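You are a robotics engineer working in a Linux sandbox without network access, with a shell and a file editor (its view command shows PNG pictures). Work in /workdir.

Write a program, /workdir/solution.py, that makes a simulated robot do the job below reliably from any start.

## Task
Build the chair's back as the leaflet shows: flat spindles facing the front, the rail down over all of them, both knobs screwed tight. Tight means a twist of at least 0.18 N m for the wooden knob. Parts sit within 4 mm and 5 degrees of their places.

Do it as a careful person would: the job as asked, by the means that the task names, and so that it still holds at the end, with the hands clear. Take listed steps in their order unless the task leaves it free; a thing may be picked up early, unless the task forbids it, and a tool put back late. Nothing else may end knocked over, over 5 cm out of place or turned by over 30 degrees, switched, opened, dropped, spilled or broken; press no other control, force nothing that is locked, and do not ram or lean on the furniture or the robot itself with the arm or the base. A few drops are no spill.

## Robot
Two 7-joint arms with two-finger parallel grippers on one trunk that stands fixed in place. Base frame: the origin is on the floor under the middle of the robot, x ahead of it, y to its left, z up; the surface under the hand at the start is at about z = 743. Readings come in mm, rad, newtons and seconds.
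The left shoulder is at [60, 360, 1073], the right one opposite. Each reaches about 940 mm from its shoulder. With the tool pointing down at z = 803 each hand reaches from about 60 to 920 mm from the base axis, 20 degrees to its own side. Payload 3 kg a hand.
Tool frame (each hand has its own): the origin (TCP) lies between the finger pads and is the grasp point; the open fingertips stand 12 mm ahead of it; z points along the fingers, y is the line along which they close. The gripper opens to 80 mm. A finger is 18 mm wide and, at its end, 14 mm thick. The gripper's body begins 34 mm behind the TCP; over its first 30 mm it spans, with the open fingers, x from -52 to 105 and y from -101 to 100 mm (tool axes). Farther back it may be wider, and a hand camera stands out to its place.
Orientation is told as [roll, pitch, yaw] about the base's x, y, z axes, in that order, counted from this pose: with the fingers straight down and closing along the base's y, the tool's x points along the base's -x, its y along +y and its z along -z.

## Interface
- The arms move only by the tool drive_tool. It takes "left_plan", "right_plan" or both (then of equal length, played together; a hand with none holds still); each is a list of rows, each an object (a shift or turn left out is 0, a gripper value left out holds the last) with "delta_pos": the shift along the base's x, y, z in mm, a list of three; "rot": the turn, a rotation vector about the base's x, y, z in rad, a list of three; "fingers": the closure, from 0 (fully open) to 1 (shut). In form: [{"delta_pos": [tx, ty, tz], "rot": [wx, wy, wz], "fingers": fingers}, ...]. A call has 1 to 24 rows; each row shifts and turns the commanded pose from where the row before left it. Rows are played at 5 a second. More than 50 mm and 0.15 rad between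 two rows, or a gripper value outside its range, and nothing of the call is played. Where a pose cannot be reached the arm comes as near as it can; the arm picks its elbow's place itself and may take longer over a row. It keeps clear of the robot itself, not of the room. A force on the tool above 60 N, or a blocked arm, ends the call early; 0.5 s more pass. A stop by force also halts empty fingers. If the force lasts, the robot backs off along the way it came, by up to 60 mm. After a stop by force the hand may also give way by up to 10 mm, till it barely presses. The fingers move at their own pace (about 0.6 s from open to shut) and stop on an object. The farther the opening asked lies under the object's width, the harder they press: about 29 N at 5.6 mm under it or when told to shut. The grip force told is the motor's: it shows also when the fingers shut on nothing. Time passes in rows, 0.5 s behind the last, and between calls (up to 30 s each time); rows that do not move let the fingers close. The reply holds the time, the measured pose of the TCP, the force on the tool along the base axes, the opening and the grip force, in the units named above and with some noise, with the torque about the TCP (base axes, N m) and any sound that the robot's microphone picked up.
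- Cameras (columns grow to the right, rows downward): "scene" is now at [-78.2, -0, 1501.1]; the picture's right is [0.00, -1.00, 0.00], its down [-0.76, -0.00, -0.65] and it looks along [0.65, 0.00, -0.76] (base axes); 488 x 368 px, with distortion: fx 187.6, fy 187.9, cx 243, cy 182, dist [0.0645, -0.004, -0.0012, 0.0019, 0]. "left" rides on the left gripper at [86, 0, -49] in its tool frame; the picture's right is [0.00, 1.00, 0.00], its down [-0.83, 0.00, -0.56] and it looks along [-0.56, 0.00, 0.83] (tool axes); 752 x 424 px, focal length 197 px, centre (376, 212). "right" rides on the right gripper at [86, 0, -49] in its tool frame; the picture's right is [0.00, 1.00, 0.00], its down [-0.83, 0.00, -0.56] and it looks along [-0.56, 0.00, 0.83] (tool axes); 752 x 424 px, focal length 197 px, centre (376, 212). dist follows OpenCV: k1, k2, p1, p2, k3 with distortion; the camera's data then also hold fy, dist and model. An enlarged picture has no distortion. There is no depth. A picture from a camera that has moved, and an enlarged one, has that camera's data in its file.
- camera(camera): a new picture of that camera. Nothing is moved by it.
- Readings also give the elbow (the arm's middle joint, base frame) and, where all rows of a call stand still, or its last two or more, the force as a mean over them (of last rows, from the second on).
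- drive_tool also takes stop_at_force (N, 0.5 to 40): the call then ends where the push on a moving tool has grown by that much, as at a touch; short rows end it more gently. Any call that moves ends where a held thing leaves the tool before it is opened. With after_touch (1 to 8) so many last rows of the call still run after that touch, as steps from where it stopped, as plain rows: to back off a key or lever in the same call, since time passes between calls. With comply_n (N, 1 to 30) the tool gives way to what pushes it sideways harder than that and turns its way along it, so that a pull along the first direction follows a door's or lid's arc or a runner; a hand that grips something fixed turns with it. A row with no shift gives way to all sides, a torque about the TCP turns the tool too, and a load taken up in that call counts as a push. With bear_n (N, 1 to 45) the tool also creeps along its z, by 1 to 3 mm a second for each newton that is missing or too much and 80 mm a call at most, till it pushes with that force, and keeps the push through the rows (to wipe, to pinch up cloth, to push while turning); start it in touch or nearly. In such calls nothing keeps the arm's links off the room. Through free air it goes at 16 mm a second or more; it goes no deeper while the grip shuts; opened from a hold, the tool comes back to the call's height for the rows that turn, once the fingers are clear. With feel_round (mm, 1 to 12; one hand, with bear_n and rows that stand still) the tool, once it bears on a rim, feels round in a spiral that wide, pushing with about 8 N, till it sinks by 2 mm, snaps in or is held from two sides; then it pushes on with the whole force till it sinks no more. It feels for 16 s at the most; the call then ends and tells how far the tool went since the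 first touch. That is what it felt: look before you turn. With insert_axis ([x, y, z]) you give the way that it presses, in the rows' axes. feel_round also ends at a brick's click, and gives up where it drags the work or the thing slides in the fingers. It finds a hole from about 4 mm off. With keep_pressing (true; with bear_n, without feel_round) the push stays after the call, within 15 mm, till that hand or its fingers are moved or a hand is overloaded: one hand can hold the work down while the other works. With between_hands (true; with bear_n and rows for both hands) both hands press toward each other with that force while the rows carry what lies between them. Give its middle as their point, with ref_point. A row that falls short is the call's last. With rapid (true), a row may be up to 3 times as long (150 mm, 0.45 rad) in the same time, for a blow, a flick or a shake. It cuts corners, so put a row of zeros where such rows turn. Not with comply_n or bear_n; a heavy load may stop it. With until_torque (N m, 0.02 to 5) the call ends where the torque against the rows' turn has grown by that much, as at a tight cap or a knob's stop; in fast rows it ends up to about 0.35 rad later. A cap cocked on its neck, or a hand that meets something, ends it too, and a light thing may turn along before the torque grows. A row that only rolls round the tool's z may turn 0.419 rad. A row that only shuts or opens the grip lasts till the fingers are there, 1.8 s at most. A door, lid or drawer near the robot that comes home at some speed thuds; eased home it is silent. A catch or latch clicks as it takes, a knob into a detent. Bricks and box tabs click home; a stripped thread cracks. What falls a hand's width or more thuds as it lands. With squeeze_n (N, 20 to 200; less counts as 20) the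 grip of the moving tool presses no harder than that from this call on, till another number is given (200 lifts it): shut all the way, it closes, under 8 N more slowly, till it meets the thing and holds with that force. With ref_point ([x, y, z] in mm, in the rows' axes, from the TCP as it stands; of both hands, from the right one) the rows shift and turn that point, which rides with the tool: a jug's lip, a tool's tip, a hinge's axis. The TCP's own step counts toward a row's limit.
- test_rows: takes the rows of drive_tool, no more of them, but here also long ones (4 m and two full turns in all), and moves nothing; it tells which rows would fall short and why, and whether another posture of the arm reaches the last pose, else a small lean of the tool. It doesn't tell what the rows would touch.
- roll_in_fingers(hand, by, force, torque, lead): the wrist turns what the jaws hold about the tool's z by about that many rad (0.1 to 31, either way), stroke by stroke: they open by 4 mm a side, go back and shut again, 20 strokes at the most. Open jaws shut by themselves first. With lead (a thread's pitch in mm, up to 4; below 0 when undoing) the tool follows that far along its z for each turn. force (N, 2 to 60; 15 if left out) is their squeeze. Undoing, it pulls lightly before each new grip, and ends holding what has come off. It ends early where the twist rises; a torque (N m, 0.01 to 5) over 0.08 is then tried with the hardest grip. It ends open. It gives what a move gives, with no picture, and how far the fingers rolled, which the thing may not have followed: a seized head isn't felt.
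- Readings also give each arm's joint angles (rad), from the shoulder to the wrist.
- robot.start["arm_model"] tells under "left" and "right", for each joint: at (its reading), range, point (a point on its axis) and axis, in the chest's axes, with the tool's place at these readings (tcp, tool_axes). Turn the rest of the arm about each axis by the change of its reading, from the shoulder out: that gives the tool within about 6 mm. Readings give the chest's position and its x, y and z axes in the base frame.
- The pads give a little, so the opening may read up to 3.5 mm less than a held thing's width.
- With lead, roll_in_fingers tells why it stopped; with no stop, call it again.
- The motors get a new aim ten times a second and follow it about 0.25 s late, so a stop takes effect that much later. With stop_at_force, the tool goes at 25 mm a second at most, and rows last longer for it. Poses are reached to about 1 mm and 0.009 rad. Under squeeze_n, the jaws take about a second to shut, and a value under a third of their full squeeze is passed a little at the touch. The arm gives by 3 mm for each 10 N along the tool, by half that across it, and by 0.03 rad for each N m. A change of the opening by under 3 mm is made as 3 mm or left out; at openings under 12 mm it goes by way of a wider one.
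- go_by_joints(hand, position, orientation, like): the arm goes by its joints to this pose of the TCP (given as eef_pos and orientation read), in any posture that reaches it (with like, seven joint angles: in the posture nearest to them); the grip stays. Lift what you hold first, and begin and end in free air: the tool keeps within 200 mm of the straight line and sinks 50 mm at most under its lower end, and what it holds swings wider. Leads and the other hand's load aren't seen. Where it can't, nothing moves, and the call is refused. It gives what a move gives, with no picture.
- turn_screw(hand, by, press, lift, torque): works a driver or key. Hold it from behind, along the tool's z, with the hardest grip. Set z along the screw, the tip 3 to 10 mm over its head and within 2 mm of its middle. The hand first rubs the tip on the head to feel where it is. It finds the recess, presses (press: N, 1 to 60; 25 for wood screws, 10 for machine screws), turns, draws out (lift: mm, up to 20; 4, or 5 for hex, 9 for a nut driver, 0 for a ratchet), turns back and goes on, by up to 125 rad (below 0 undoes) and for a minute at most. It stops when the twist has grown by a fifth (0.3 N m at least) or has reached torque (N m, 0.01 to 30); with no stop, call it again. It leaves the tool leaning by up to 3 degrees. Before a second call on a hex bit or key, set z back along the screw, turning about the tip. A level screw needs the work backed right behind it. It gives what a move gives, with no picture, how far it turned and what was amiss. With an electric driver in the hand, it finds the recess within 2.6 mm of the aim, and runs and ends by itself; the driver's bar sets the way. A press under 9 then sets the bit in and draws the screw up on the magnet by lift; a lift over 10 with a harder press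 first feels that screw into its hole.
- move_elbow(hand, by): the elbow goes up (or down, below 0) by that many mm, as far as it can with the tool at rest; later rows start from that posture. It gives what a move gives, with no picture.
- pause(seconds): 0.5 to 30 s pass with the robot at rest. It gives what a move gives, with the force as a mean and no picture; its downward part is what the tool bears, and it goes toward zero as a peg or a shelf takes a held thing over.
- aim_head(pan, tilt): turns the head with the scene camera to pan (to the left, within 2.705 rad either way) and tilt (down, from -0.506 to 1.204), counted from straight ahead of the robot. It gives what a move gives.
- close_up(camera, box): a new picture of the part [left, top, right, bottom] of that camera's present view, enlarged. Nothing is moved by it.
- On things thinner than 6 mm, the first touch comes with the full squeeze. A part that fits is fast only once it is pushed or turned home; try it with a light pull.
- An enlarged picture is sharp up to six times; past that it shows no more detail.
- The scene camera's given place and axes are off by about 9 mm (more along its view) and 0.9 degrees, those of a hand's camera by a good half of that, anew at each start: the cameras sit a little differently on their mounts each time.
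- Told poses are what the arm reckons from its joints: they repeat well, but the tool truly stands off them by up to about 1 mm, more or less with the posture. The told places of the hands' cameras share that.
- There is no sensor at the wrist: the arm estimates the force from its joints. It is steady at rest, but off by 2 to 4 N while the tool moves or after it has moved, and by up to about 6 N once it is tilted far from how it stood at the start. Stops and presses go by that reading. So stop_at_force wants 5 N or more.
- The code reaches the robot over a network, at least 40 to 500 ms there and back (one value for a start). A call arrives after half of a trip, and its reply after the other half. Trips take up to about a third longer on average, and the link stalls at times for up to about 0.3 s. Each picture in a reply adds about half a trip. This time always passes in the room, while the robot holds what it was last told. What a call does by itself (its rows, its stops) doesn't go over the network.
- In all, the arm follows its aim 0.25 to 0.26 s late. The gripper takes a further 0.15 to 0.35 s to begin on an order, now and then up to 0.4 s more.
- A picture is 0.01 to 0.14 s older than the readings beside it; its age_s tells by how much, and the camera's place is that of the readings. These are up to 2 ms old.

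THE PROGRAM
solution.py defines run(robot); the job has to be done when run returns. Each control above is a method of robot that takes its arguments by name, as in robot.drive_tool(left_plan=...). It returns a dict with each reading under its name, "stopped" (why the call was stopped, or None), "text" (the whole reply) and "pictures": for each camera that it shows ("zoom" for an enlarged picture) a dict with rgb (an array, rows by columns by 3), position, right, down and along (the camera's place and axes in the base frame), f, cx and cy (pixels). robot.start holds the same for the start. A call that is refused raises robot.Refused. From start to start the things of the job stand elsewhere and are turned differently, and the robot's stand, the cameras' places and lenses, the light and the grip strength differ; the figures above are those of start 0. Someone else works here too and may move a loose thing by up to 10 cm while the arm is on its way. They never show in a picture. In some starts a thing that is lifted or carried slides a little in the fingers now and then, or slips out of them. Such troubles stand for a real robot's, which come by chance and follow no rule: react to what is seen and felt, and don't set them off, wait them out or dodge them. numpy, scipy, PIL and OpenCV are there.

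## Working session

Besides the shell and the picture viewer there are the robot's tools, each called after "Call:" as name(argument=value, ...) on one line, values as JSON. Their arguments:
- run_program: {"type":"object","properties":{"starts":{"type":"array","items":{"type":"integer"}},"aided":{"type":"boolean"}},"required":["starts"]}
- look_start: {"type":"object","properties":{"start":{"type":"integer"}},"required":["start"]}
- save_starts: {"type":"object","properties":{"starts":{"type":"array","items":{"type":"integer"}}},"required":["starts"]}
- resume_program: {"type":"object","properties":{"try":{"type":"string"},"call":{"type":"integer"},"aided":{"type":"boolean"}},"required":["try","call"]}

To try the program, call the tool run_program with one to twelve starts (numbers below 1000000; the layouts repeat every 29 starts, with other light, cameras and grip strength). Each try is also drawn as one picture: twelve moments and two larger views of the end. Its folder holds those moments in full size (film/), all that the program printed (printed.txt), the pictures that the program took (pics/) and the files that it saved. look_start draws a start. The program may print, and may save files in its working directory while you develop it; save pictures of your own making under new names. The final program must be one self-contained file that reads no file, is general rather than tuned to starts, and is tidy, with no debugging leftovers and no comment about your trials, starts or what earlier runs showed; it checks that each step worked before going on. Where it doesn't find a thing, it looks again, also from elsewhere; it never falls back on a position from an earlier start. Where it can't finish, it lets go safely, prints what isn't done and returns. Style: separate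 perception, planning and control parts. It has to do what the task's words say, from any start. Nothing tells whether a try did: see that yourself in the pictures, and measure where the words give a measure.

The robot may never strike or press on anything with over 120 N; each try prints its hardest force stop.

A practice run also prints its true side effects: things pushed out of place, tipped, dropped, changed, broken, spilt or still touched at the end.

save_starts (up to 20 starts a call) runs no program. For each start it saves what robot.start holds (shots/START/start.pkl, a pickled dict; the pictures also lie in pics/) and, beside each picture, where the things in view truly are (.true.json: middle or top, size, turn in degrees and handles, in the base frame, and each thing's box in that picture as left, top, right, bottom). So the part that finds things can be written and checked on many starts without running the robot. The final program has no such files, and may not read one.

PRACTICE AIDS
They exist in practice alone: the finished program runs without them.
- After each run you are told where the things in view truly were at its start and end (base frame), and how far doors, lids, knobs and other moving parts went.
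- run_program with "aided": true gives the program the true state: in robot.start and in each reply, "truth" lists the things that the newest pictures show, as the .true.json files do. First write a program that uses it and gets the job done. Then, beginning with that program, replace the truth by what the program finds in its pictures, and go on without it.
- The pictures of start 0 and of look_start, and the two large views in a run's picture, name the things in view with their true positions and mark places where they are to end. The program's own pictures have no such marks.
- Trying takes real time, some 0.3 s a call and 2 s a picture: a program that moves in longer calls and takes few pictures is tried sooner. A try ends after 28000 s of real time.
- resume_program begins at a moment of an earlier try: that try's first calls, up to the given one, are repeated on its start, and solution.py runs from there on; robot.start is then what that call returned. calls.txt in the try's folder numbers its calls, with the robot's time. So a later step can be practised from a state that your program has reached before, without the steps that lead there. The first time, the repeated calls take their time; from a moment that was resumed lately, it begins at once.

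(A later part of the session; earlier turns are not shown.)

```bash
cd /workdir && cat src/c1_view.py src/c2_fit.py
```

```text
# ======================================================================================
# Perception
# ======================================================================================


class View:
    """A picture with the camera that took it. `mount` corrects the camera's told pose;
    `blinds` are boxes around the parts of the robot that may be in the way."""

    def __init__(self, camera, told, focal, centre, rgb, mount=np.eye(4), blinds=()):
        self.camera, self.told, self.focal, self.rgb = camera, told, focal, rgb
        self.centre = np.asarray(centre, float)
        self.pose = told @ mount
        self.blinds = list(blinds)

    @property
    def eye(self):
        return self.pose[:3, 3]

    @cached_property
    def tones(self):
        """Lightness, warmth and redness as logarithms, in which contrasts do not depend on the light."""
        red, green, blue = cv2.split(np.log(cv2.GaussianBlur(self.rgb.astype(np.float32), (0, 0), 0.7) + 14))
        return cv2.merge([(red + green) / 2, red - blue, 1.5 * (red - green)])

    def depth(self, points):
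        return (np.asarray(points) - self.eye) @ self.pose[:3, 2]

    def project(self, points):
        local = (np.asarray(points, float) - self.eye) @ self.pose[:3, :3]
        return self.centre + self.focal * local[..., :2] / np.maximum(local[..., 2:], 5.0)

    def contains(self, pixels, border=2.0):
        size = np.array(self.rgb.shape[1::-1])
        return np.all((pixels >= border) & (pixels <= size - 1 - border), -1)

    def sees(self, points, boxes=()):
        """Which points are in the picture, with neither the robot nor one of the boxes before them."""
        seen = self.contains(self.project(points), 4.0) & (self.depth(points) > 15)
        boxes = self.blinds + list(boxes)
        if boxes and seen.any():
            seen[seen] = ~hidden_from(self.eye, points[seen], boxes)
        return seen

    def cover(self, solids):
        """The mask of the pixels that convex solids, given by their corners, take up."""
        mask = np.zeros(self.rgb.shape[:2], np.uint8)
        for solid in solids:
            if self.depth(solid).max() > 5:
                hull = cv2.convexHull(np.rint(np.clip(self.project(solid), -2e4, 2e4) * 16).astype(np.int32))
                cv2.fillConvexPoly(mask, hull, 1, shift=4)
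        return mask


def hidden_from(eye, points, boxes):
    """Which points have one of the boxes between them and the eye."""
    frames = np.array([frame for frame, _, _ in boxes])
    halves = np.array([half + radius for _, half, radius in boxes])
    rays, centres = points - eye, frames[:, :3, 3] - eye
    n, k = np.nonzero((unit(rays) @ centres.T) ** 2 > (centres ** 2 - halves ** 2).sum(1))
    local = np.einsum("ni,nij->jn", rays[n], frames[k, :3, :3]) + 1e-9
    middle, width = np.einsum("ki,kij->jk", centres, frames[:, :3, :3])[:, k] / local, halves[k].T / np.abs(local)
    enter, leave = np.maximum.reduce(list(middle - width)), np.minimum.reduce(list(middle + width))
    return np.bincount(n[(enter < leave) & (enter > 0) & (enter < 0.995)], minlength=len(points)) > 0


def read_at(image, pixels):
    pixels = pixels.astype(np.float32)
    return cv2.remap(image, pixels[..., 0], pixels[..., 1], cv2.INTER_LINEAR, borderMode=cv2.BORDER_REPLICATE)


def told_pose(picture):
    pose = shift(picture["position"])
    axes = np.stack([picture["right"], picture["down"], picture["along"]], 1)
    pose[:3, :3] = Rotation.from_matrix(axes).as_matrix()
    return pose


def stitch(pictures):
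    """Joins enlarged pictures from one camera pose: the focal length, the centre and the picture."""
    focal = pictures[0]["f"]
    scales = [focal / picture["f"] for picture in pictures]
    centres = np.array([(picture["cx"] - 0.5, picture["cy"] - 0.5) for picture in pictures]) * np.c_[scales]
    if len(pictures) == 1:
        return focal, centres[0], pictures[0]["rgb"]
    centre = centres.max(0)
    size = tuple(int(n) for n in centre - centres.min(0) + pictures[0]["rgb"].shape[1::-1])
    total, weight = np.zeros((*size[::-1], 3), np.float32), np.zeros((*size[::-1], 1), np.float32)
    for picture, scale, own in zip(pictures, scales, centres):
        placing = np.c_[scale * np.eye(2), centre - own]
        tile = cv2.warpAffine(picture["rgb"].astype(np.float32), placing, size)
        share = cv2.warpAffine(np.ones(picture["rgb"].shape[:2], np.float32), placing, size)[..., None]
        if (share * weight).sum() > 100:
            tile *= (total * share).sum((0, 1)) / np.maximum((tile * weight).sum((0, 1)), 1.0)
        total, weight = total + tile, weight + share
    return focal, centre, total / np.maximum(weight, 1e-3)


@dataclass
class Outline:
    """Points where a thing's edge should show in a view, with the edge's normals in the picture."""
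    view: View
    points: np.ndarray
    normals: np.ndarray

    def edges(self, reach, count):
        """Offsets along the normals (pixels), and how clearly an edge of the right slant shows there (0 to 1)."""
        step = (np.zeros(len(self.points)) + reach)[:, None] / count
        offsets = step * np.arange(-count, count + 1)
        normals, width = self.normals[:, None], np.maximum(0.6 * step, 1.0)[..., None]
        line = self.view.project(self.points)[:, None] + offsets[..., None] * normals
        a, b, c, d = (read_at(self.view.tones, line + width * (out * normals + along * normals[..., ::-1] * (1, -1)))
                      for out in (1, -1) for along in (1, -1))
        contrast = np.maximum(np.linalg.norm(a + b - c - d, axis=-1) - 0.8 * np.linalg.norm(a - b + c - d, axis=-1), 0)
        return offsets, contrast / (contrast + 0.2) * self.view.contains(line)

    def nearest_edges(self, reach):
        """The offset and the clarity of the likeliest edge within `reach` pixels of each point."""
        offsets, clarity = self.edges(reach, 20)
        best = np.argmax(clarity * np.exp(-np.linspace(-1, 1, 41) ** 2)
                         * (clarity >= ndimage.maximum_filter1d(clarity, 5, mode="constant", cval=1.0)), 1)
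        rows = np.arange(len(best))
        near = np.clip(best[:, None] + np.arange(-3, 4), 0, 40)
        weight = np.maximum(clarity[rows[:, None], near] - 0.85 * clarity[rows, best][:, None], 1e-6)
        return (offsets[rows[:, None], near] * weight).sum(1) / weight.sum(1), clarity[rows, best] * (best > 0)

    def tolerance(self):
        """How many pixels a found edge may be off a well fitted outline."""
        return 0.7 + 0.3 * self.view.focal / self.view.depth(self.points)

    def rates(self, motions):
        """How far each point goes along its normal under each of some small motions."""
        pixels = self.view.project(self.points)
        return np.stack([((self.view.project(carry(motion, self.points)) - pixels) * self.normals).sum(1)
                         for motion in motions], 1)


def along_hull(view, solid, spacing):
    """Evenly spaced points on the border of a convex solid's picture, with their outward normals."""
    order = cv2.convexHull(view.project(solid).astype(np.float32), returnPoints=False).ravel()
    loop = solid[np.r_[order, order[0]]]
    sides, depths = np.diff(view.project(loop), axis=0), view.depth(loop)
    marks = np.r_[0, np.cumsum(np.linalg.norm(sides, axis=1) * np.sqrt(depths[1:] * depths[:-1]) / view.focal)]
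    at = np.arange(spacing / 2, marks[-1], spacing)
    side = np.searchsorted(marks, at) - 1
    share = ((at - marks[side]) / np.diff(marks)[side])[:, None]
    return loop[side] * (1 - share) + loop[side + 1] * share, unit(sides[side, ::-1] * (1, -1))


def outline_of(thing, view, others=()):
    """The visible silhouette and hole mouths of a thing; None if next to nothing of it is in view."""
    parts = []
    for body in thing.shape.bodies:
        pieces = [carry(thing.pose, piece) for piece in body]
        borders = [along_hull(view, piece, thing.shape.grain * max(1, np.ptp(piece, axis=0).max() / 180))
                   for piece in pieces if view.depth(piece).min() > 8]
        if borders:
            points, normals = map(np.vstack, zip(*borders))
            outside = read_at(view.cover(pieces), (view.project(points) + 1.8 * normals)[None])[0] == 0
            parts.append((points[outside], normals[outside]))
    for centre, radius in thing.shape.mouths:
        mouth = carry(thing.pose, centre + ring(radius))
        if view.depth(mouth).min() > 8 and unit(view.eye - mouth[0]) @ thing.pose[:3, 2] > 0.25:
            parts.append(along_hull(view, mouth, 1.3))
    if not parts:
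        return None
    points, normals = map(np.vstack, zip(*parts))
    seen = view.sees(points, [part for other in others if other is not thing for part in other.boxes()])
    return Outline(view, points[seen], normals[seen]) if seen.sum() >= 8 else None


@dataclass
class Play:
    """How far a pose may be off: typical shifts along, and turns about, the axes of a frame."""
    frame: np.ndarray
    shifts: tuple
    turns: tuple

    def motion(self, amounts):
        return self.frame @ shift(amounts[:3] * self.shifts) @ turn(amounts[3:] * self.turns) @ inverse(self.frame)

    def rates(self, outlines, amounts):
        back = inverse(self.motion(amounts))
        motions = [self.motion(amounts + 0.01 * one) @ back for one in np.eye(6)]
        return 100 * np.vstack([outline.rates(motions) for outline in outlines])


@dataclass
class Fit:
    """A fitted thing, the share of its outline that the pictures bear out, and how many points that is."""
    thing: Thing
    match: float = 0.0
    count: int = 0


def importance(rates):
    """Weights, summing to one, that favour the few points which alone tell of some motion, such as a rod's ends."""
    leverage = (rates @ np.linalg.inv(rates.T @ rates + 20 * np.eye(6)) * rates).sum(1)
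    weights = 1 + np.minimum(leverage / (leverage.mean() + 1e-9), 6)
    return weights / weights.sum()


def best_guess(outlines, rates, amounts, spread, rng):
    """Tries many changes of the amounts, ever more finely; gives the one that puts most points on edges."""
    steps = 40
    reach = 2.4 * spread * np.linalg.norm(rates, axis=1) + 4
    parts = np.split(reach, np.cumsum([len(outline.points) for outline in outlines])[:-1])
    clarity = np.vstack([outline.edges(part, steps)[1] for outline, part in zip(outlines, parts)])
    tolerance = np.concatenate([outline.tolerance() for outline in outlines])
    some = np.searchsorted(np.cumsum(importance(rates / tolerance[:, None])), np.arange(0.5, 250) / 250)
    clarity = np.pad(clarity[some], ((0, 0), (1, 1))).astype(np.float32)
    slopes = (rates * steps / reach[:, None])[some].T.astype(np.float32)
    starts = np.arange(len(some)) * clarity.shape[1]
    leaders = np.zeros((1, 6))
    for width, blur, keep in ((1.0, 3.0, 60), (0.35, 2.0, 30), (0.16, 1.2, 12), (0.08, 0.8, 4), (0.04, 0.7, 1)):
        tries = np.vstack([leaders, leaders[rng.integers(len(leaders), size=600)]
                           + spread * width * rng.normal(size=(600, 6))])
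        soft = ndimage.gaussian_filter1d(ndimage.maximum_filter1d(clarity, 2 * int(blur) + 1), blur, mode="constant")
        bins = np.clip(tries.astype(np.float32) @ slopes + (steps + 1.5), 0, 2 * steps + 2).astype(np.intp)
        score = soft.take(bins + starts).mean(1) - 0.003 * ((amounts + tries) ** 2).sum(1)
        leaders = tries[np.argsort(-score)[:keep]]
    return leaders[0]


def settle(thing, views, play, others, amounts, rng):
    """One search from the given amounts of play: coarse guesses first, then robust least squares."""
    free = np.r_[play.shifts, play.turns] > 0
    amounts = amounts * free
    for spread in (1.0, 0.3, 0, 0, 0, 0, 0):
        moved = replace(thing, pose=play.motion(amounts) @ thing.pose)
        outlines = [outline for outline in (outline_of(moved, view, others) for view in views) if outline]
        if not outlines:
            return Fit(thing)
        rates = play.rates(outlines, amounts)
        tolerance = np.concatenate([outline.tolerance() for outline in outlines])
        if spread > 0:
            if spread * np.percentile(np.linalg.norm(rates, axis=1) / tolerance, 90) > 1:
                amounts = amounts + free * best_guess(outlines, rates, amounts, spread, rng)
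            continue
        found = [outline.nearest_edges(3.5 * outline.tolerance()) for outline in outlines]
        offsets, clarity = map(np.concatenate, zip(*found))
        offsets, rates, change = offsets / tolerance, rates / tolerance[:, None], np.zeros(6)
        for _ in range(6):
            weight = clarity / (1 + (offsets - rates @ change) ** 2) ** 2
            change = np.linalg.solve((rates.T * weight) @ rates + np.eye(6), (rates.T * weight) @ offsets - amounts)
        amounts = amounts + change
        if np.abs(rates @ change).max() < 0.2:
            break
    borne_out = np.clip(clarity / 0.15 - 1, 0, 1) / (1 + ((offsets - rates @ change) / 1.3) ** 4)
    match = float(borne_out @ importance(rates)) * len(rates) / (len(rates) + 8)
    return Fit(replace(thing, pose=play.motion(amounts) @ thing.pose), match, len(rates))


def fit(thing, views, play, others=(), tries=4):
    """Moves a thing within its play until its outline lies on the edges in the views."""
    rng = np.random.default_rng(0)
    others = [other for other in others if other is not thing]
    starts = [np.zeros(6)] + [sign * start for start in rng.uniform(0.5, 1.0, (tries, 6)) * rng.choice([-1, 1], (tries, 6))
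                              for sign in (1, -1)]
    return best(settle(thing, views, play, others, start, rng) for start in starts[:tries])


def best(fits):
    return max(fits, key=lambda one: one.match)


class Sighting:
    """The edges that bear out a fit in one view: points of the thing, and the lines they were seen on."""

    def __init__(self, view, fitted):
        self.view = view
        outline = outline_of(fitted.thing, view)
        tolerance = outline.tolerance()
        offsets, clarity = outline.nearest_edges(3.5 * tolerance)
        good = (clarity > 0.25) & (np.abs(offsets) < 1.5 * tolerance)
        self.points = carry(inverse(fitted.thing.pose), outline.points[good])
        self.pixels = (view.project(outline.points) + offsets[:, None] * outline.normals)[good]
        self.normals = (outline.normals / tolerance[:, None])[good]

    def misses(self, pose):
        return ((self.view.project(carry(pose, self.points)) - self.pixels) * self.normals).sum(1)


def calibrate(seat, sightings):
    """Finds the cameras' mounts from sightings of the seat.

    Corrects the seat's pose and the views; gives the mounts and the error that is left."""
    cameras = sorted({sighting.view.camera for sighting in sightings})
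    spreads = np.r_[30, 30, 30, 0.2, np.tile([6, 6, 6, 0.015, 0.015, 0.015], len(cameras))]
    first_guess = seat.pose

    def adopt(amounts):
        values = amounts * spreads
        mounts = {camera: shift(own[:3]) @ turn(own[3:]) for camera, own in zip(cameras, values[4:].reshape(-1, 6))}
        for view in (sighting.view for sighting in sightings):
            view.pose = view.told @ mounts[view.camera]
        seat.pose = first_guess @ upright(values[:3], values[3])
        return mounts

    def misses(amounts):
        adopt(amounts)
        return np.concatenate([sighting.misses(seat.pose) for sighting in sightings] + [amounts])

    rough = least_squares(misses, np.zeros(len(spreads)), ftol=1e-3)
    final = least_squares(misses, rough.x, loss="soft_l1", ftol=1e-5)
    return adopt(final.x), float(np.sqrt(np.mean(final.fun ** 2)))
```

```bash
cd /workdir && cat src/c3_survey.py
```

```text
class Chart:
    """A level plane over the working area, as a grid, and what the views show at each of its cells."""

    LOW, HIGH = np.array([100.0, -850.0]), np.array([1200.0, 900.0])

    def __init__(self, views, height, step, known=()):
        self.step = step
        xs, ys = (np.arange(low, high, step) for low, high in zip(self.LOW, self.HIGH))
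        self.points = np.stack(np.meshgrid(xs, ys, [height], indexing="ij"), -1)[:, :, 0]
        ahead = np.all(np.abs(self.points[..., :2] - (600, 0)) < (220, 520), -1)
        self.seen, self.table, self.foreign = np.zeros((3, len(xs), len(ys)), bool)
        for view in views:
            pixels = view.project(self.points)
            solids = [box_corners(*blind) for blind in view.blinds] + [p for thing in known for p in thing.pieces()]
            inside = view.contains(pixels) & (view.depth(self.points) > 50)
            seen = inside & (read_at(cv2.dilate(view.cover(solids), np.ones((5, 5), np.uint8)), pixels) == 0)
            if not (seen & ahead).any():
                continue
            warmth = read_at(view.tones, pixels)[..., 1]
            cold = np.percentile(warmth[seen & ahead], 20)
            self.seen |= seen
            self.table |= seen & (warmth < cold + max(0.17, -0.6 * cold))
            self.foreign |= seen & (warmth < max(cold + 0.42, 0.18))
        self.wood = self.seen & ~self.foreign

    def table_top(self):
        """The cells within the table's outer border."""
        labels, _ = ndimage.label(ndimage.binary_opening(self.table, iterations=int(15 / self.step) + 1))
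        sizes = np.bincount(labels.ravel()) * self.step ** 2
        cells = np.argwhere((labels > 0) & (sizes[labels] > 150 ** 2))[:, ::-1].astype(np.int32)
        top = np.zeros(self.table.shape, np.uint8)
        if len(cells):
            cv2.fillConvexPoly(top, cv2.boxPoints(cv2.minAreaRect(cells)).astype(np.int32), 1)
        return top > 0

    def footprint(self, thing, size):
        """The cells that a thing covers, on a square patch around the origin."""
        mask = np.zeros((2 * size + 1, 2 * size + 1), np.uint8)
        for piece in thing.pieces():
            cells = np.rint((piece[:, 1::-1] / self.step + size) * 16).astype(np.int32)
            cv2.fillConvexPoly(mask, cv2.convexHull(cells), 1, shift=4)
        return mask > 0


def spans_and_yaws(kind, up, step):
    """How far a resting thing reaches from its middle, how high it is, and the yaws worth trying."""
    points = carry(resting(kind, up, np.zeros(3), 0.0), np.vstack(SHAPES[kind].bodies[0]))
    radius = np.linalg.norm(points[:, :2], axis=1).max()
    if kind == "knob" and abs(up[2]) > 0.99:
        return radius, points[:, 2].max(), [0.0]
    return radius, points[:, 2].max(), np.arange(0, np.pi if kind == "block" else 2 * np.pi, 2 * step / radius)


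def peaks(scores, count, distance):
    """The indices (yaw, row, column) of the best scores that differ clearly in place or yaw."""
    found = []
    for _ in range(count):
        k, i, j = np.unravel_index(np.argmax(scores), scores.shape)
        if scores[k, i, j] <= 0:
            break
        found.append((k, i, j))
        alike = np.arange(k - len(scores) // 8, k + len(scores) // 8 + 1) % len(scores)
        scores[alike, max(0, i - distance):i + distance + 1, max(0, j - distance):j + distance + 1] = 0
    return found


def guesses_on_table(kind, up, views, table, known):
    """Poses at which a kind of thing would cover wood-coloured cells with bare table around them."""
    step = {"seat": 10.0, "block": 6.0, "rail": 5.0}.get(kind, 3.0)
    radius, height, yaws = spans_and_yaws(kind, up, step)
    chart = Chart(views, table + 0.6 * height, step, known)
    gap = 0.4 * height + step
    size = int((radius + gap) / step) + 4
    within = np.pad(np.where(chart.wood, 1, -1.0 * chart.seen), size).astype(np.float32)
    around = np.pad(np.where(chart.table, 1, 0.5 - chart.seen), size).astype(np.float32)
    scores = []
    for yaw in yaws:
        body = chart.footprint(Thing(kind, resting(kind, up, np.zeros(3), yaw)), size)
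        border = np.abs(ndimage.distance_transform_edt(~body) - gap / step - 1.5) < 1.5
        wooden, free = (cv2.matchTemplate(values, (mask / mask.sum()).astype(np.float32), cv2.TM_CCORR)
                        for values, mask in ((within, body), (around, border)))
        scores.append((wooden + free - 0.8) * (wooden > 0.25))
    return [resting(kind, up, (*chart.points[i, j, :2], table), yaws[k])
            for k, i, j in peaks(np.array(scores), 4, int(max(20, radius / 3) / step))]


def play_of(thing, slack):
    """The ways in which a thing that is not held may differ from its pose, if that is off by about `slack` mm."""
    if thing.kind in SPINDLES and thing.state != "loose":
        return Play(thing.pose @ shift(12 * EZ), (slack, slack, 0.6), (0.008, 0.008, 0.2 * (thing.kind == "flat")))
    if thing.kind == "knob" and thing.state != "loose":
        return Play(thing.pose, (slack / 2, slack / 2, 3.0), (0, 0, 0))
    if thing.kind == "rail" and tilt_of(thing.pose) < 0.2:
        return Play(thing.pose, (2.5 * slack, slack, 0.6), (0, 0, slack / 150))
    length = np.ptp(thing.shape.points, axis=0).max()
    spins = thing.kind != "knob" or 0.2 < tilt_of(thing.pose) < 3
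    return Play(shift(thing.middle), (slack, slack, 0.6), (0, 0, spins * 1.6 * slack / length))


def play_in_hand(thing, tool, slack):
    """The ways in which a thing may have slid between the fingers."""
    frame = shift(tool[:3, 3])
    sideways = unit(np.cross(tool[:3, 1], thing.pose[:3, 2] + 0.1 * tool[:3, 2]))
    frame[:3, :3] = np.c_[sideways, tool[:3, 1], np.cross(sideways, tool[:3, 1])]
    turns = {"knob": (0.01, 0.01 * slack, 0), "rail": (0.01, 0.008 * slack, 0.005 * slack),
             "round": (0.008, 0.015 * slack, 0), "flat": (0.008, 0.015 * slack, 0.03 * slack)}
    return Play(frame, (slack, 1.0, slack), turns[thing.kind])


def refit(thing, views, others, slacks=(2.5, 8.0)):
    """A thing near where it is thought to be. A spindle in a hole may have any yaw, and either kind until fitted."""
    guesses = [thing]
    if thing.kind in SPINDLES and thing.state == "standing":
        guesses = [replace(thing, kind="round")] + [replace(thing, kind="flat", pose=thing.pose @ turn(yaw * EZ))
                                                    for yaw in np.arange(-2, 4) * np.pi / 6]
    fits = []
    for slack in slacks:
        fits += [fit(guess, views, play_of(guess, slack), others, 1 if len(guesses) > 1 else 3) for guess in guesses]
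        if best(fits).match > 0.7:
            break
    return best(fits)


def find(kind, views, table, known):
    """The thing of a kind that lies on the table and is none of the known ones; None if there is none."""
    fits = []
    for up in WAYS_UP[kind]:
        guesses = [Thing(kind, pose) for pose in guesses_on_table(kind, up, views, table, known)]
        fits += [fit(guess, views, play_of(guess, 5.0), known, 3) for guess in guesses]
        if fits and best(fits).match > 0.8 and kind != "flat":
            break
    return best(fits).thing if fits and best(fits).match > 0.55 else None


def find_seat(views, table):
    """The seat, roughly, in views whose cameras need not be calibrated; None if it does not show."""
    guesses = [Thing("seat", pose) for pose in guesses_on_table("seat", EZ, views, table, [])]
    fits = [fit(guess, views[:1], Play(guess.pose @ shift(SEAT_MIDDLE), (12, 12, 8), (0.01, 0.01, 0.06)), tries=3)
            for guess in guesses]
    if not fits or best(fits).match < 0.5:
        return None
    pose = best(fits).thing.pose
    return Thing("seat", upright(pose[:3, 3], bearing(pose[:3, 0])))


def find_standing(base, views, known):
    """The spindles that stand in the holes of the seat or the block, other than the known ones."""
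    taken = [thing.place for thing in known if thing.base is base and thing.kind in SPINDLES]
    guesses = [Thing("round", base.pose @ shift(foot), "standing", base, place)
               for place, foot in enumerate(SOCKETS[base.kind]) if place not in taken]
    fits = [refit(guess, views, known, [1.0]) for guess in guesses]
    return [found.thing for found in fits if found.match > 0.55]


def find_clutter(views, table, known):
    """Boxes over whatever else stands on the table, such as the leaflet; they are lower near its border."""
    chart = Chart(views, table, 10.0, known)
    taken = ndimage.binary_opening(chart.table_top() & chart.seen & ~chart.table, np.ones((7, 7)))
    inland = ndimage.distance_transform_edt(~chart.table) * chart.step
    boxes = []
    for inset, height in ((0, 70), (25, 150), (55, 280)):
        labels, _ = ndimage.label((taken & (inland > inset))[:, ::3], [[0, 1, 0]] * 3)
        for rows, columns in ndimage.find_objects(labels):
            first, last = chart.points[[rows.start, rows.stop - 1], 3 * columns.start]
            boxes.append(box(first - (2, 15, 0), last + (2, 15, height)))
    return boxes
```

```bash
cd /workdir && cat src/c4_eyes.py
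```

```text
class Eyes:
    """Takes pictures from where the cameras are, and keeps the world true to them."""

    WORK_AREA = corners((260, -640, TABLE_HEIGHT), (980, 700, TABLE_HEIGHT + 150))

    def __init__(self, rig, world):
        self.rig, self.world = rig, world

    def overview(self, cameras, tiles=4):
        """Wide views of the table, in which what the hands hold does not count."""
        views = [self.rig.photograph_box(name, (100, 0), (652, 300), tiles) if name in HANDS
                 else self.rig.photograph(name, self.WORK_AREA, 0, 2) for name in cameras]
        for view, thing in itertools.product(views, self.world.things):
            view.blinds += thing.boxes() * (thing.state == "held")
        return views

    def calibrate(self, seat, views):
        """Finds how the cameras sit on their mounts, and with that the seat; tells whether the views agree."""
        fits = [(view, fit(seat, [view], Play(seat.pose, (12, 12, 8), (0.012, 0.012, 0.03)))) for view in views]
        sightings = [Sighting(view, found) for view, found in fits if found.match > 0.45]
        cameras = [sighting.view.camera for sighting in sightings]
        if min(map(cameras.count, HANDS)) < 3 or "scene" not in cameras:
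            return False
        mounts, error = calibrate(seat, sightings)
        if error > 1.3:
            return False
        self.rig.mounts.update(mounts)
        self.world.seat, self.world.things = seat, [seat]
        return True

    def follow_seat(self, views):
        """Finds the seat in some overviews, wherever it has gone; tells whether it shows."""
        seat = self.world.seat
        fits = [refit(seat, views, ())]
        if fits[0].match < 0.7:
            rough = find_seat(views, self.world.table) or seat
            fits.append(refit(replace(rough, pose=raised(rough.pose, seat.pose[2, 3] - rough.pose[2, 3])), views, ()))
        if best(fits).match > 0.45:
            self.world.move(seat, best(fits).thing.pose)
        return best(fits).match > 0.45

    def take_stock(self, views):
        """Checks the known things against some overviews, and searches these for the missing ones."""
        world = self.world
        for thing in [thing for thing in world.things if thing is not world.seat and thing.state != "held"]:
            if not (self.locate(thing, views) if thing.state == "loose" else self.is_there(thing, views)):
                world.forget(thing)
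        if not world.every("block"):
            world.things += filter(None, [find("block", views, world.table, world.things)])
        for base in world.every("block") + [world.seat]:
            world.things += find_standing(base, views, world.things)
        for kind in world.missing()[::-1]:
            world.things += filter(None, [find(kind, views, world.table, world.things)])
        world.clutter = find_clutter(views, world.table, world.things)

    def is_there(self, thing, views):
        """Whether a thing shows in its hole or on its post, or is too hidden to tell."""
        found = fit(thing, views, play_of(thing, 1.0), self.world.things, 1)
        return found.match > (0.45 if thing.state == "standing" else 0.3) or found.count < 40

    def locate(self, thing, views):
        """Corrects the pose of a thing that is near where it is thought to be; tells whether it is."""
        found = refit(thing, views, [other for other in self.world.things if other is not thing])
        if found.match > 0.55:
            thing.kind = found.thing.kind
            self.world.move(thing, found.thing.pose)
        return found.match > 0.55

    def look_at(self, arm, thing):
        """Locates a thing, and the block if it stands in that, with the camera of the hand above it."""
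        views = [self.rig.photograph(arm.name, thing.points, 15, 2)]
        if thing.base and thing.base.kind == "block":
            self.locate(thing.base, views)
        return self.locate(thing, views)

    def side_views(self, cameras, points):
        """Views from further off, each shifted so that the seat shows in it where the world has it."""
        seat, views = self.world.seat, []
        for name in cameras:
            view = self.rig.photograph(name, np.vstack([points, carry(seat.pose, POSTS)]), 25)
            play = Play(seat.pose @ shift(100 * EZ), (1.5, 1.5, 1.5), (0.003, 0.003, 0.004))
            found = fit(seat, [view], play, self.world.things, 1)
            if found.match > 0.5:
                view.pose = seat.pose @ inverse(found.thing.pose) @ view.pose
                views.append(view)
        return views

    def locate_stud(self, place, views):
        """Corrects the seat's position by the stud on one of its posts; tells whether that shows."""
        seat = self.world.seat
        stud = Thing("stud", seat.pose @ shift(POSTS[place]))
        found = fit(stud, views, Play(stud.pose, (1.5, 1.5, 0.3), (0, 0, 0)))
        if found.match > 0.45:
            self.world.move(seat, found.thing.pose @ shift(-POSTS[place]))
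        return found.match > 0.45

    def locate_in_hand(self, arm, views):
        """Corrects how a hand holds its thing; tells whether the thing shows."""
        thing, fits = arm.held, []
        for slack in (2.0, 7.0, 16.0):
            fits.append(fit(thing, views, play_in_hand(thing, arm.pose, slack), self.world.things))
            if best(fits).match > 0.75:
                break
        if best(fits).match > 0.5:
            arm.hold(thing, replace(arm.grasp, grip=inverse(arm.pose) @ best(fits).thing.pose))
        return best(fits).match > 0.5

    def line_up(self, arm, target, from_the_sides):
        """Locates a held thing and the place that it hovers over; tells whether both show."""
        thing = arm.held
        points = np.vstack([thing.points, carry(target.pose, thing.shape.points) - 10 * EZ])
        views = [self.rig.photograph(arm.name, points, 20, 2)]
        if target.state == "loose":
            return self.locate_in_hand(arm, views)
        if thing.kind == "knob":
            return self.locate_stud(target.place, views) and self.locate_in_hand(arm, views)
        if thing.kind == "rail":
            sides = self.side_views((OTHER[arm.name], "scene"), points)
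            return bool(sides) and self.locate_in_hand(arm, views + sides)
        if not self.locate(target.base, views):
            return False
        return self.locate_in_hand(arm, views + self.side_views([OTHER[arm.name]] * from_the_sides, points))
```

```bash
cd /workdir && cat src/d1_kin.py src/d2_route.py src/d3_world.py
```

```text
# ======================================================================================
# Planning
# ======================================================================================


class Kinematics:
    """The chain of one arm: where its links are, and which joint angles follow a path."""

    LIMIT_MARGIN = 0.07
    STRETCH_MARGIN = 5.0
    ROOM_FOR_EASE = np.array([0.45, 0.45, 0.45, 0.2, 0.45, 0.45, 0.45])
    FOREARM = [(0, 0, 58), (0, 45, 52), (0, 88, 52), (55, 88, 42), (105, 80, 42), (150, 55, 50), (200, 15, 62),
               (255, 0, 62), (310, 0, 62)]  # balls: how far from the wrist, how far to the side, and the radius

    def __init__(self, model, chest):
        self.rest = np.array(model["at"], float)
        self.low, self.high = np.array(model["range"], float).T
        self.points = carry(chest, model["point"])
        self.axes = unit(np.array(model["axis"], float) @ chest[:3, :3].T)
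        self.tool = shift(carry(chest, model["tcp"]))
        self.tool[:3, :3] = chest[:3, :3] @ Rotation.from_matrix(np.array(model["tool_axes"]).T).as_matrix()
        self.shoulder = self.points[0]
        self.span = np.linalg.norm(np.diff(self.points[[0, 3, 4]], axis=0), axis=1).sum()

    def might_reach(self, pose):
        return np.linalg.norm(pose[:3, 3] - 207 * pose[:3, 2] - self.shoulder) < self.span + 88

    def forward(self, joints):
        """The pose of the tool, and a point on and the direction of each joint's axis."""
        rotation, origin = np.eye(3), np.zeros(3)
        points, axes = np.empty((7, 3)), np.empty((7, 3))
        for i, change in enumerate(joints - self.rest):
            points[i], axes[i] = rotation @ self.points[i] + origin, rotation @ self.axes[i]
            rotation = rotation @ cv2.Rodrigues(self.axes[i] * change)[0]
            origin = points[i] - rotation @ self.points[i]
        pose = shift(origin)
        pose[:3, :3] = rotation
        return pose @ self.tool, points, axes

    def solve(self, pose, joints):
        """Joint angles for a pose near the given ones, with the elbow up; None if out of reach."""
        low, high = self.low + self.LIMIT_MARGIN, self.high - self.LIMIT_MARGIN
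        for attempt in range(14):
            tool, points, axes = self.forward(joints)
            error = np.r_[(pose[:3, 3] - tool[:3, 3]) / 400, cv2.Rodrigues(pose[:3, :3] @ tool[:3, :3].T)[0].ravel()]
            if np.abs(error).max() < 1e-3:
                stretched = np.linalg.norm(points[4] - points[0]) > self.span - self.STRETCH_MARGIN
                return None if stretched else joints
            jacobian = np.vstack([np.cross(axes, tool[:3, 3] - points).T / 400, axes.T])
            solver = jacobian.T @ np.linalg.inv(jacobian @ jacobian.T + 1e-3 * np.eye(6))
            ease = 0.5 * (np.clip(joints, low + 0.2, high - 0.2) - joints)
            ease[2] -= 0.1 * joints[2] * (attempt < 2)
            step = solver @ error + (ease - solver @ (jacobian @ ease)) * (attempt < 8)
            joints = np.clip(joints + step / max(1.0, np.abs(step).max() / 0.4), low, high)
        return None

    def follow(self, poses, joints):
        """Joint angles for each pose of a path; None if the arm cannot follow it."""
        postures = []
        for pose in poses:
            joints = self.solve(pose, joints)
            if joints is None:
                return None
            postures.append(joints)
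        return postures

    def strain(self, joints):
        """0 for an easy posture, rising to about 1 at a joint's limit or at full stretch."""
        points = self.forward(joints)[1]
        slack = (np.minimum(joints - self.low, self.high - joints) / self.ROOM_FOR_EASE).min()
        stretch = np.linalg.norm(points[4] - points[0]) - self.span
        twist = max(0.0, abs(joints[4]) - 1.7)
        return max(0.0, 1 - slack) + max(0.0, 1 + stretch / 40) + twist

    def balls(self, joints):
        """Balls (x, y, z, radius) that cover the forearm and the wrist."""
        tool, points, axes = self.forward(joints)
        elbow, wrist, back = points[3], points[4], -tool[:3, 2]
        forearm, inward = axes[4] * np.sign(axes[4] @ (elbow - wrist)), -axes[5] * np.sign(self.shoulder[1])
        balls = [(*elbow, 85)] + [(*(tool[:3, 3] + reach * back), 54) for reach in (155, 205, 250)]
        balls += [(*(wrist + reach * forearm + side * inward), radius) for reach, side, radius in self.FOREARM]
        return np.array(balls)


class Obstacles:
    """Rounded boxes and the table, with the clearance that balls have from them."""

    def __init__(self, boxes, table):
        self.table = table
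        self.centres = np.array([frame[:3, 3] for frame, _, _ in boxes]).reshape(-1, 3)
        self.axes = np.array([frame[:3, :3] for frame, _, _ in boxes]).reshape(-1, 3, 3)
        self.halves = np.array([half for _, half, _ in boxes]).reshape(-1, 3)
        self.radii = np.array([radius for _, _, radius in boxes])
        self.bounds = np.einsum("kij,kj->ki", np.abs(self.axes), self.halves) + self.radii[:, None]

    def clearance(self, balls, enough=40.0):
        centres, radii = balls[:, :3], balls[:, 3]
        least = min(enough, (centres[:, 2] - radii).min() - self.table)
        offsets = centres[:, None] - self.centres
        i, k = np.nonzero(np.all(np.abs(offsets) < self.bounds + (radii + enough)[:, None, None], -1))
        if len(i) == 0:
            return least
        beyond = np.abs(np.einsum("ni,nij->nj", offsets[i, k], self.axes[k])) - self.halves[k]
        distance = np.linalg.norm(np.maximum(beyond, 0), axis=1) + np.minimum(beyond.max(1), 0)
        return min(least, (distance - radii[i] - self.radii[k]).min())


def moved_balls(pose, balls):
    return np.c_[carry(pose, balls[:, :3]), balls[:, 3]]


def tool_pose(position, yaw, pitch=0.0, roll=0.0):
    """The tool heading along `yaw`; a positive pitch swings the fingers forward from straight down."""
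    return upright(position, yaw) @ turn([roll, -pitch, 0.0]) @ FINGERS_DOWN


def mirrored(x, y, z, yaw, pitch=0.0):
    """A pose of the left hand, and its mirror image for the right hand."""
    return {name: tool_pose((x, side * y, z), side * yaw, pitch) for name, side in SIDE.items()}


def path_through(start, vias, goal, laps=0, step=44.0, swing=0.135):
    """Poses along straight legs, one for each row. The tool turns evenly on the longest leg."""
    (yaw0, lean0), (yaw1, lean1) = yaw_and_lean(start @ FINGERS_DOWN), yaw_and_lean(goal @ FINGERS_DOWN)
    yaw = wrap(yaw1 - yaw0) + 2 * np.pi * laps

    def attitude(share):
        return turn((yaw0 + share * yaw) * EZ) @ turn(lean0 + share * (lean1 - lean0)) @ FINGERS_DOWN

    rate = max(gap_between(attitude(t), attitude(t + 0.05))[1] / 0.05 for t in (0.0, 0.5, 0.95))
    stops = np.array([start[:3, 3], *vias, goal[:3, 3]])
    lengths = np.linalg.norm(np.diff(stops, axis=0), axis=1)
    turning = int(np.argmax(np.linalg.norm(np.diff(stops[:, :2], axis=0), axis=1)))
    poses = []
    for leg, length in enumerate(lengths):
        count = int(np.ceil(max(length / step, rate / swing * (leg == turning), 1e-3)))
        for t in np.arange(1, count + 1) / count:
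            share = t if leg == turning else float(leg > turning)
            poses.append(shift(stops[leg] + t * (stops[leg + 1] - stops[leg])) @ attitude(share))
        if leg < len(lengths) - 1:
            poses.append(poses[-1])
    return poses


class Router:
    """Finds poses and paths on which one arm, with what it holds, touches nothing."""

    def __init__(self, kinematics, obstacles, opening, load=None):
        self.kinematics, self.obstacles = kinematics, obstacles
        self.body = np.vstack([PALM_BALLS, finger_balls(opening)] + ([] if load is None else [load]))
        self.strains = {}

    def hand_clearance(self, pose):
        return self.obstacles.clearance(moved_balls(pose, self.body))

    def arm_clearance(self, joints):
        return self.obstacles.clearance(self.kinematics.balls(joints))

    def postures(self, pose):
        """The postures in which the arm can stand at a pose, coming from its resting one."""
        chain = self.kinematics
        if not chain.might_reach(pose):
            return []
        found = []
        for laps in self.laps(chain.tool, chain.rest, pose):
            joints = chain.follow(path_through(chain.tool, [], pose, laps, 200.0, 0.5), chain.rest)
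            if joints is not None and self.arm_clearance(joints[-1]) > 0:
                found.append(joints[-1])
        return found

    def strain(self, pose):
        """How awkward a pose is for the arm: 0 at ease, 1 or more at a limit or near a thing, infinite out of reach."""
        key = tuple(np.rint(pose[:3] * (50, 50, 50, 0.5)).ravel())
        if key not in self.strains:
            self.strains[key] = min((self.kinematics.strain(joints) + max(0.0, 2 - self.arm_clearance(joints) / 12)
                                     for joints in self.postures(pose)), default=np.inf)
        return self.strains[key]

    def strain_above(self, pose, height):
        """The strain of going straight down to a pose from a height above it."""
        strain = self.strain(pose)
        return strain if strain == np.inf else max(strain, self.strain(raised(pose, height)))

    def laps(self, start, joints, goal):
        """Whole turns to add to the shortest turn so that the last joint may stay in its range."""
        chain = self.kinematics
        yaw = wrap(yaw_and_lean(goal @ FINGERS_DOWN)[0] - yaw_and_lean(start @ FINGERS_DOWN)[0])
        sweep = wrap(bearing(goal[:3, 3] - chain.shoulder) - bearing(start[:3, 3] - chain.shoulder))
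        middle, half = (chain.high[6] + chain.low[6]) / 2, (chain.high[6] - chain.low[6]) / 2
        off = {laps: abs(joints[6] + np.sign(chain.axes[6, 2]) * (yaw + 2 * np.pi * laps - sweep) - middle)
               for laps in (0, -1, 1)}
        return [laps for laps in sorted(off, key=off.get) if off[laps] < half + 0.3]

    def is_free(self, start, poses, margin):
        """Whether the hand keeps its distance on a path; near both ends it may be as close as it is there."""
        ends = [(pose, min(self.hand_clearance(pose), margin) - 2.5) for pose in (start, poses[-1])]
        for i in sorted(range(len(poses)), key=lambda i: (i % 4, i)):
            needed = min(margin, *(base + 0.15 * np.linalg.norm(poses[i][:3, 3] - end[:3, 3]) for end, base in ends))
            if self.hand_clearance(poses[i]) < needed:
                return False
        return True

    def detours(self, position, other):
        """Via points near one end of a move: none, to the sides, and above it."""
        inward = unit((self.kinematics.shoulder - position) * (1, 1, 0))
        beyond = max(0.0, np.linalg.norm((self.kinematics.shoulder - position)[:2]) - 680)
        rises = sorted({40.0, 110.0, 220.0, 300.0, max(40.0, other[2] - position[2])})
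        offsets = [rise * EZ for rise in rises] + list(ring(75.0, 12.0, 8))
        offsets += [rise * EZ + beyond * inward for rise in rises if beyond > 20]
        return [[]] + [[position + offset] for offset in offsets if position[2] + offset[2] < 1330]

    def route(self, start, joints, goal, margin):
        """The shortest free path that the arm can follow, as poses for rows; None if there is none."""
        if self.hand_clearance(goal) < -1 or not self.postures(goal):
            return None
        a, b = start[:3, 3], goal[:3, 3]
        ways = [first + last for first in self.detours(a, b) for last in self.detours(b, a)]
        ways.sort(key=lambda vias: np.linalg.norm(np.diff([a, *vias, b], axis=0), axis=1).sum() + 30 * len(vias))
        least = min(0.0, self.arm_clearance(joints) - 3)
        for laps in self.laps(start, joints, goal):
            for vias in ways:
                if not self.is_free(start, path_through(start, vias, goal, laps, 14.0, 0.09), margin):
                    continue
                poses = path_through(start, vias, goal, laps)
                postures = self.kinematics.follow(poses, joints)
                if postures is not None and min(map(self.arm_clearance, postures)) > least:
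                    return poses
        return None


@dataclass
class Target:
    """Where to bring a thing, in the frame of its base. `depth` is how far it sinks into or over the base;
    `next_hold` is the grasp with which the other hand takes it over there."""
    base: Thing
    local: np.ndarray
    state: str
    place: int = None
    depth: float = 0.0
    cost: float = 0.0
    next_hold: object = None

    @property
    def pose(self):
        return self.base.pose @ self.local

    @property
    def hover(self):
        return self.depth + max(17.0, 0.7 * self.depth)


class World:
    """What is known of the things on the table, and the places that are open to them."""

    SPINS = np.arange(24) * np.pi / 12

    def __init__(self):
        self.seat = None
        self.things = []
        self.clutter = [box((150, -900, 0), (1300, 900, TABLE_HEIGHT + 250))]

    @property
    def table(self):
        return self.seat.pose[2, 3] - SEAT_THICKNESS if self.seat else TABLE_HEIGHT

    def every(self, kind, *states):
        return [thing for thing in self.things if thing.kind == kind and (not states or thing.state in states)]

    def next_kind(self):
        """The kind of part whose turn it is; None once all are in place."""
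        return next((kind for kind, count in PARTS.items() if len(self.every(kind, "fitted", "tight")) < count), None)

    def missing(self):
        return [kind for kind, count in PARTS.items() for _ in range(count - len(self.every(kind)))]

    def move(self, thing, pose):
        """Gives a thing a new pose; what it bears goes along."""
        motion = pose @ inverse(thing.pose)
        for other in self.things:
            if other is thing or other.base is thing:
                other.pose = motion @ other.pose

    def forget(self, thing):
        self.things = [other for other in self.things if thing not in (other, other.base)]

    def boxes(self, without=()):
        things = [thing for thing in self.things if thing not in without]
        return self.clutter + [part for thing in things for part in thing.boxes()]

    def is_vacant(self, base, place, thing):
        kinds = SPINDLES if thing.kind in SPINDLES else (thing.kind,)
        return not any(other is not thing and other.kind in kinds and other.base is base and other.place == place
                       for other in self.things)

    def sits_right(self, thing):
        """Whether a part is well within 4 mm and 5 degrees of a place in the chair that is meant for it."""
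        if thing.base is not self.seat or thing.state == "loose":
            return False
        if thing.kind in SPINDLES and HOLE_KINDS[thing.place] != thing.kind:
            return False
        offset = inverse(self.seat.pose @ shift(PLACES[thing.kind][thing.place])) @ thing.pose
        if thing.state == "tight":
            offset = raised(offset, THREAD_LENGTH)
        points = {"rail": POSTS, "knob": [0 * EZ]}.get(thing.kind, [0 * EZ, 188 * EZ])
        askew = thing.kind == "flat" and abs(wrap(bearing(offset[:3, 0]), np.pi)) > np.radians(3.0)
        return np.linalg.norm(carry(offset, points) - points, axis=1).max() < 3.5 and not askew

    def places_for(self, thing):
        """The places in the chair that a part could go to now."""
        if thing.kind != self.next_kind():
            return []
        targets = []
        for place, origin in enumerate(PLACES[thing.kind]):
            meant = thing.kind not in SPINDLES or HOLE_KINDS[place] == thing.kind
            if meant and self.is_vacant(self.seat, place, thing):
                depth = SPINDLE_DEPTH if thing.kind in SPINDLES else STUD_HEIGHT - origin[2]
                way = np.linalg.norm(carry(self.seat.pose, origin) - thing.pose[:3, 3])
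                targets += [Target(self.seat, upright(origin, spin), "fitted", place, depth, way / 1000)
                            for spin in {"flat": (0, np.pi), "rail": (0,)}.get(thing.kind, self.SPINS)]
        return targets

    def stands_for(self, thing):
        """The holes in which a spindle could stand for a while."""
        return [Target(base, upright(foot, spin), "standing", place, -foot[2], 2.5 + (base is not self.seat))
                for base in self.things for place, foot in enumerate(SOCKETS.get(base.kind, ()))
                if thing.kind in SPINDLES and self.is_vacant(base, place, thing) for spin in self.SPINS[::2]]

    def rests_for(self, thing):
        """Spots on the seat's top where a part could lie for a while."""
        around = Obstacles(self.boxes([thing]), self.table)
        ways = [WAYS_UP[thing.kind][0]] + [thing.pose[2, :3]] * (thing.kind in SPINDLES and thing.state == "loose")
        targets = []
        for up, x, y, spin in itertools.product(ways, (0, -110, 110), (-170, -260), self.SPINS[::2]):
            target = Target(self.seat, resting(thing.kind, up, (x, y, 0), spin), "loose", depth=15.0, cost=2.5)
            inner = (carry(target.local, thing.shape.balls[:, :3]) + (x, y, 0)) / 2
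            borne = np.all(np.abs(inner[:, :2] - SEAT_MIDDLE[:2]) < (190, 160))
            if borne and around.clearance(moved_balls(raised(target.pose, 25), thing.shape.balls)) > 18:
                targets.append(target)
        return targets
```

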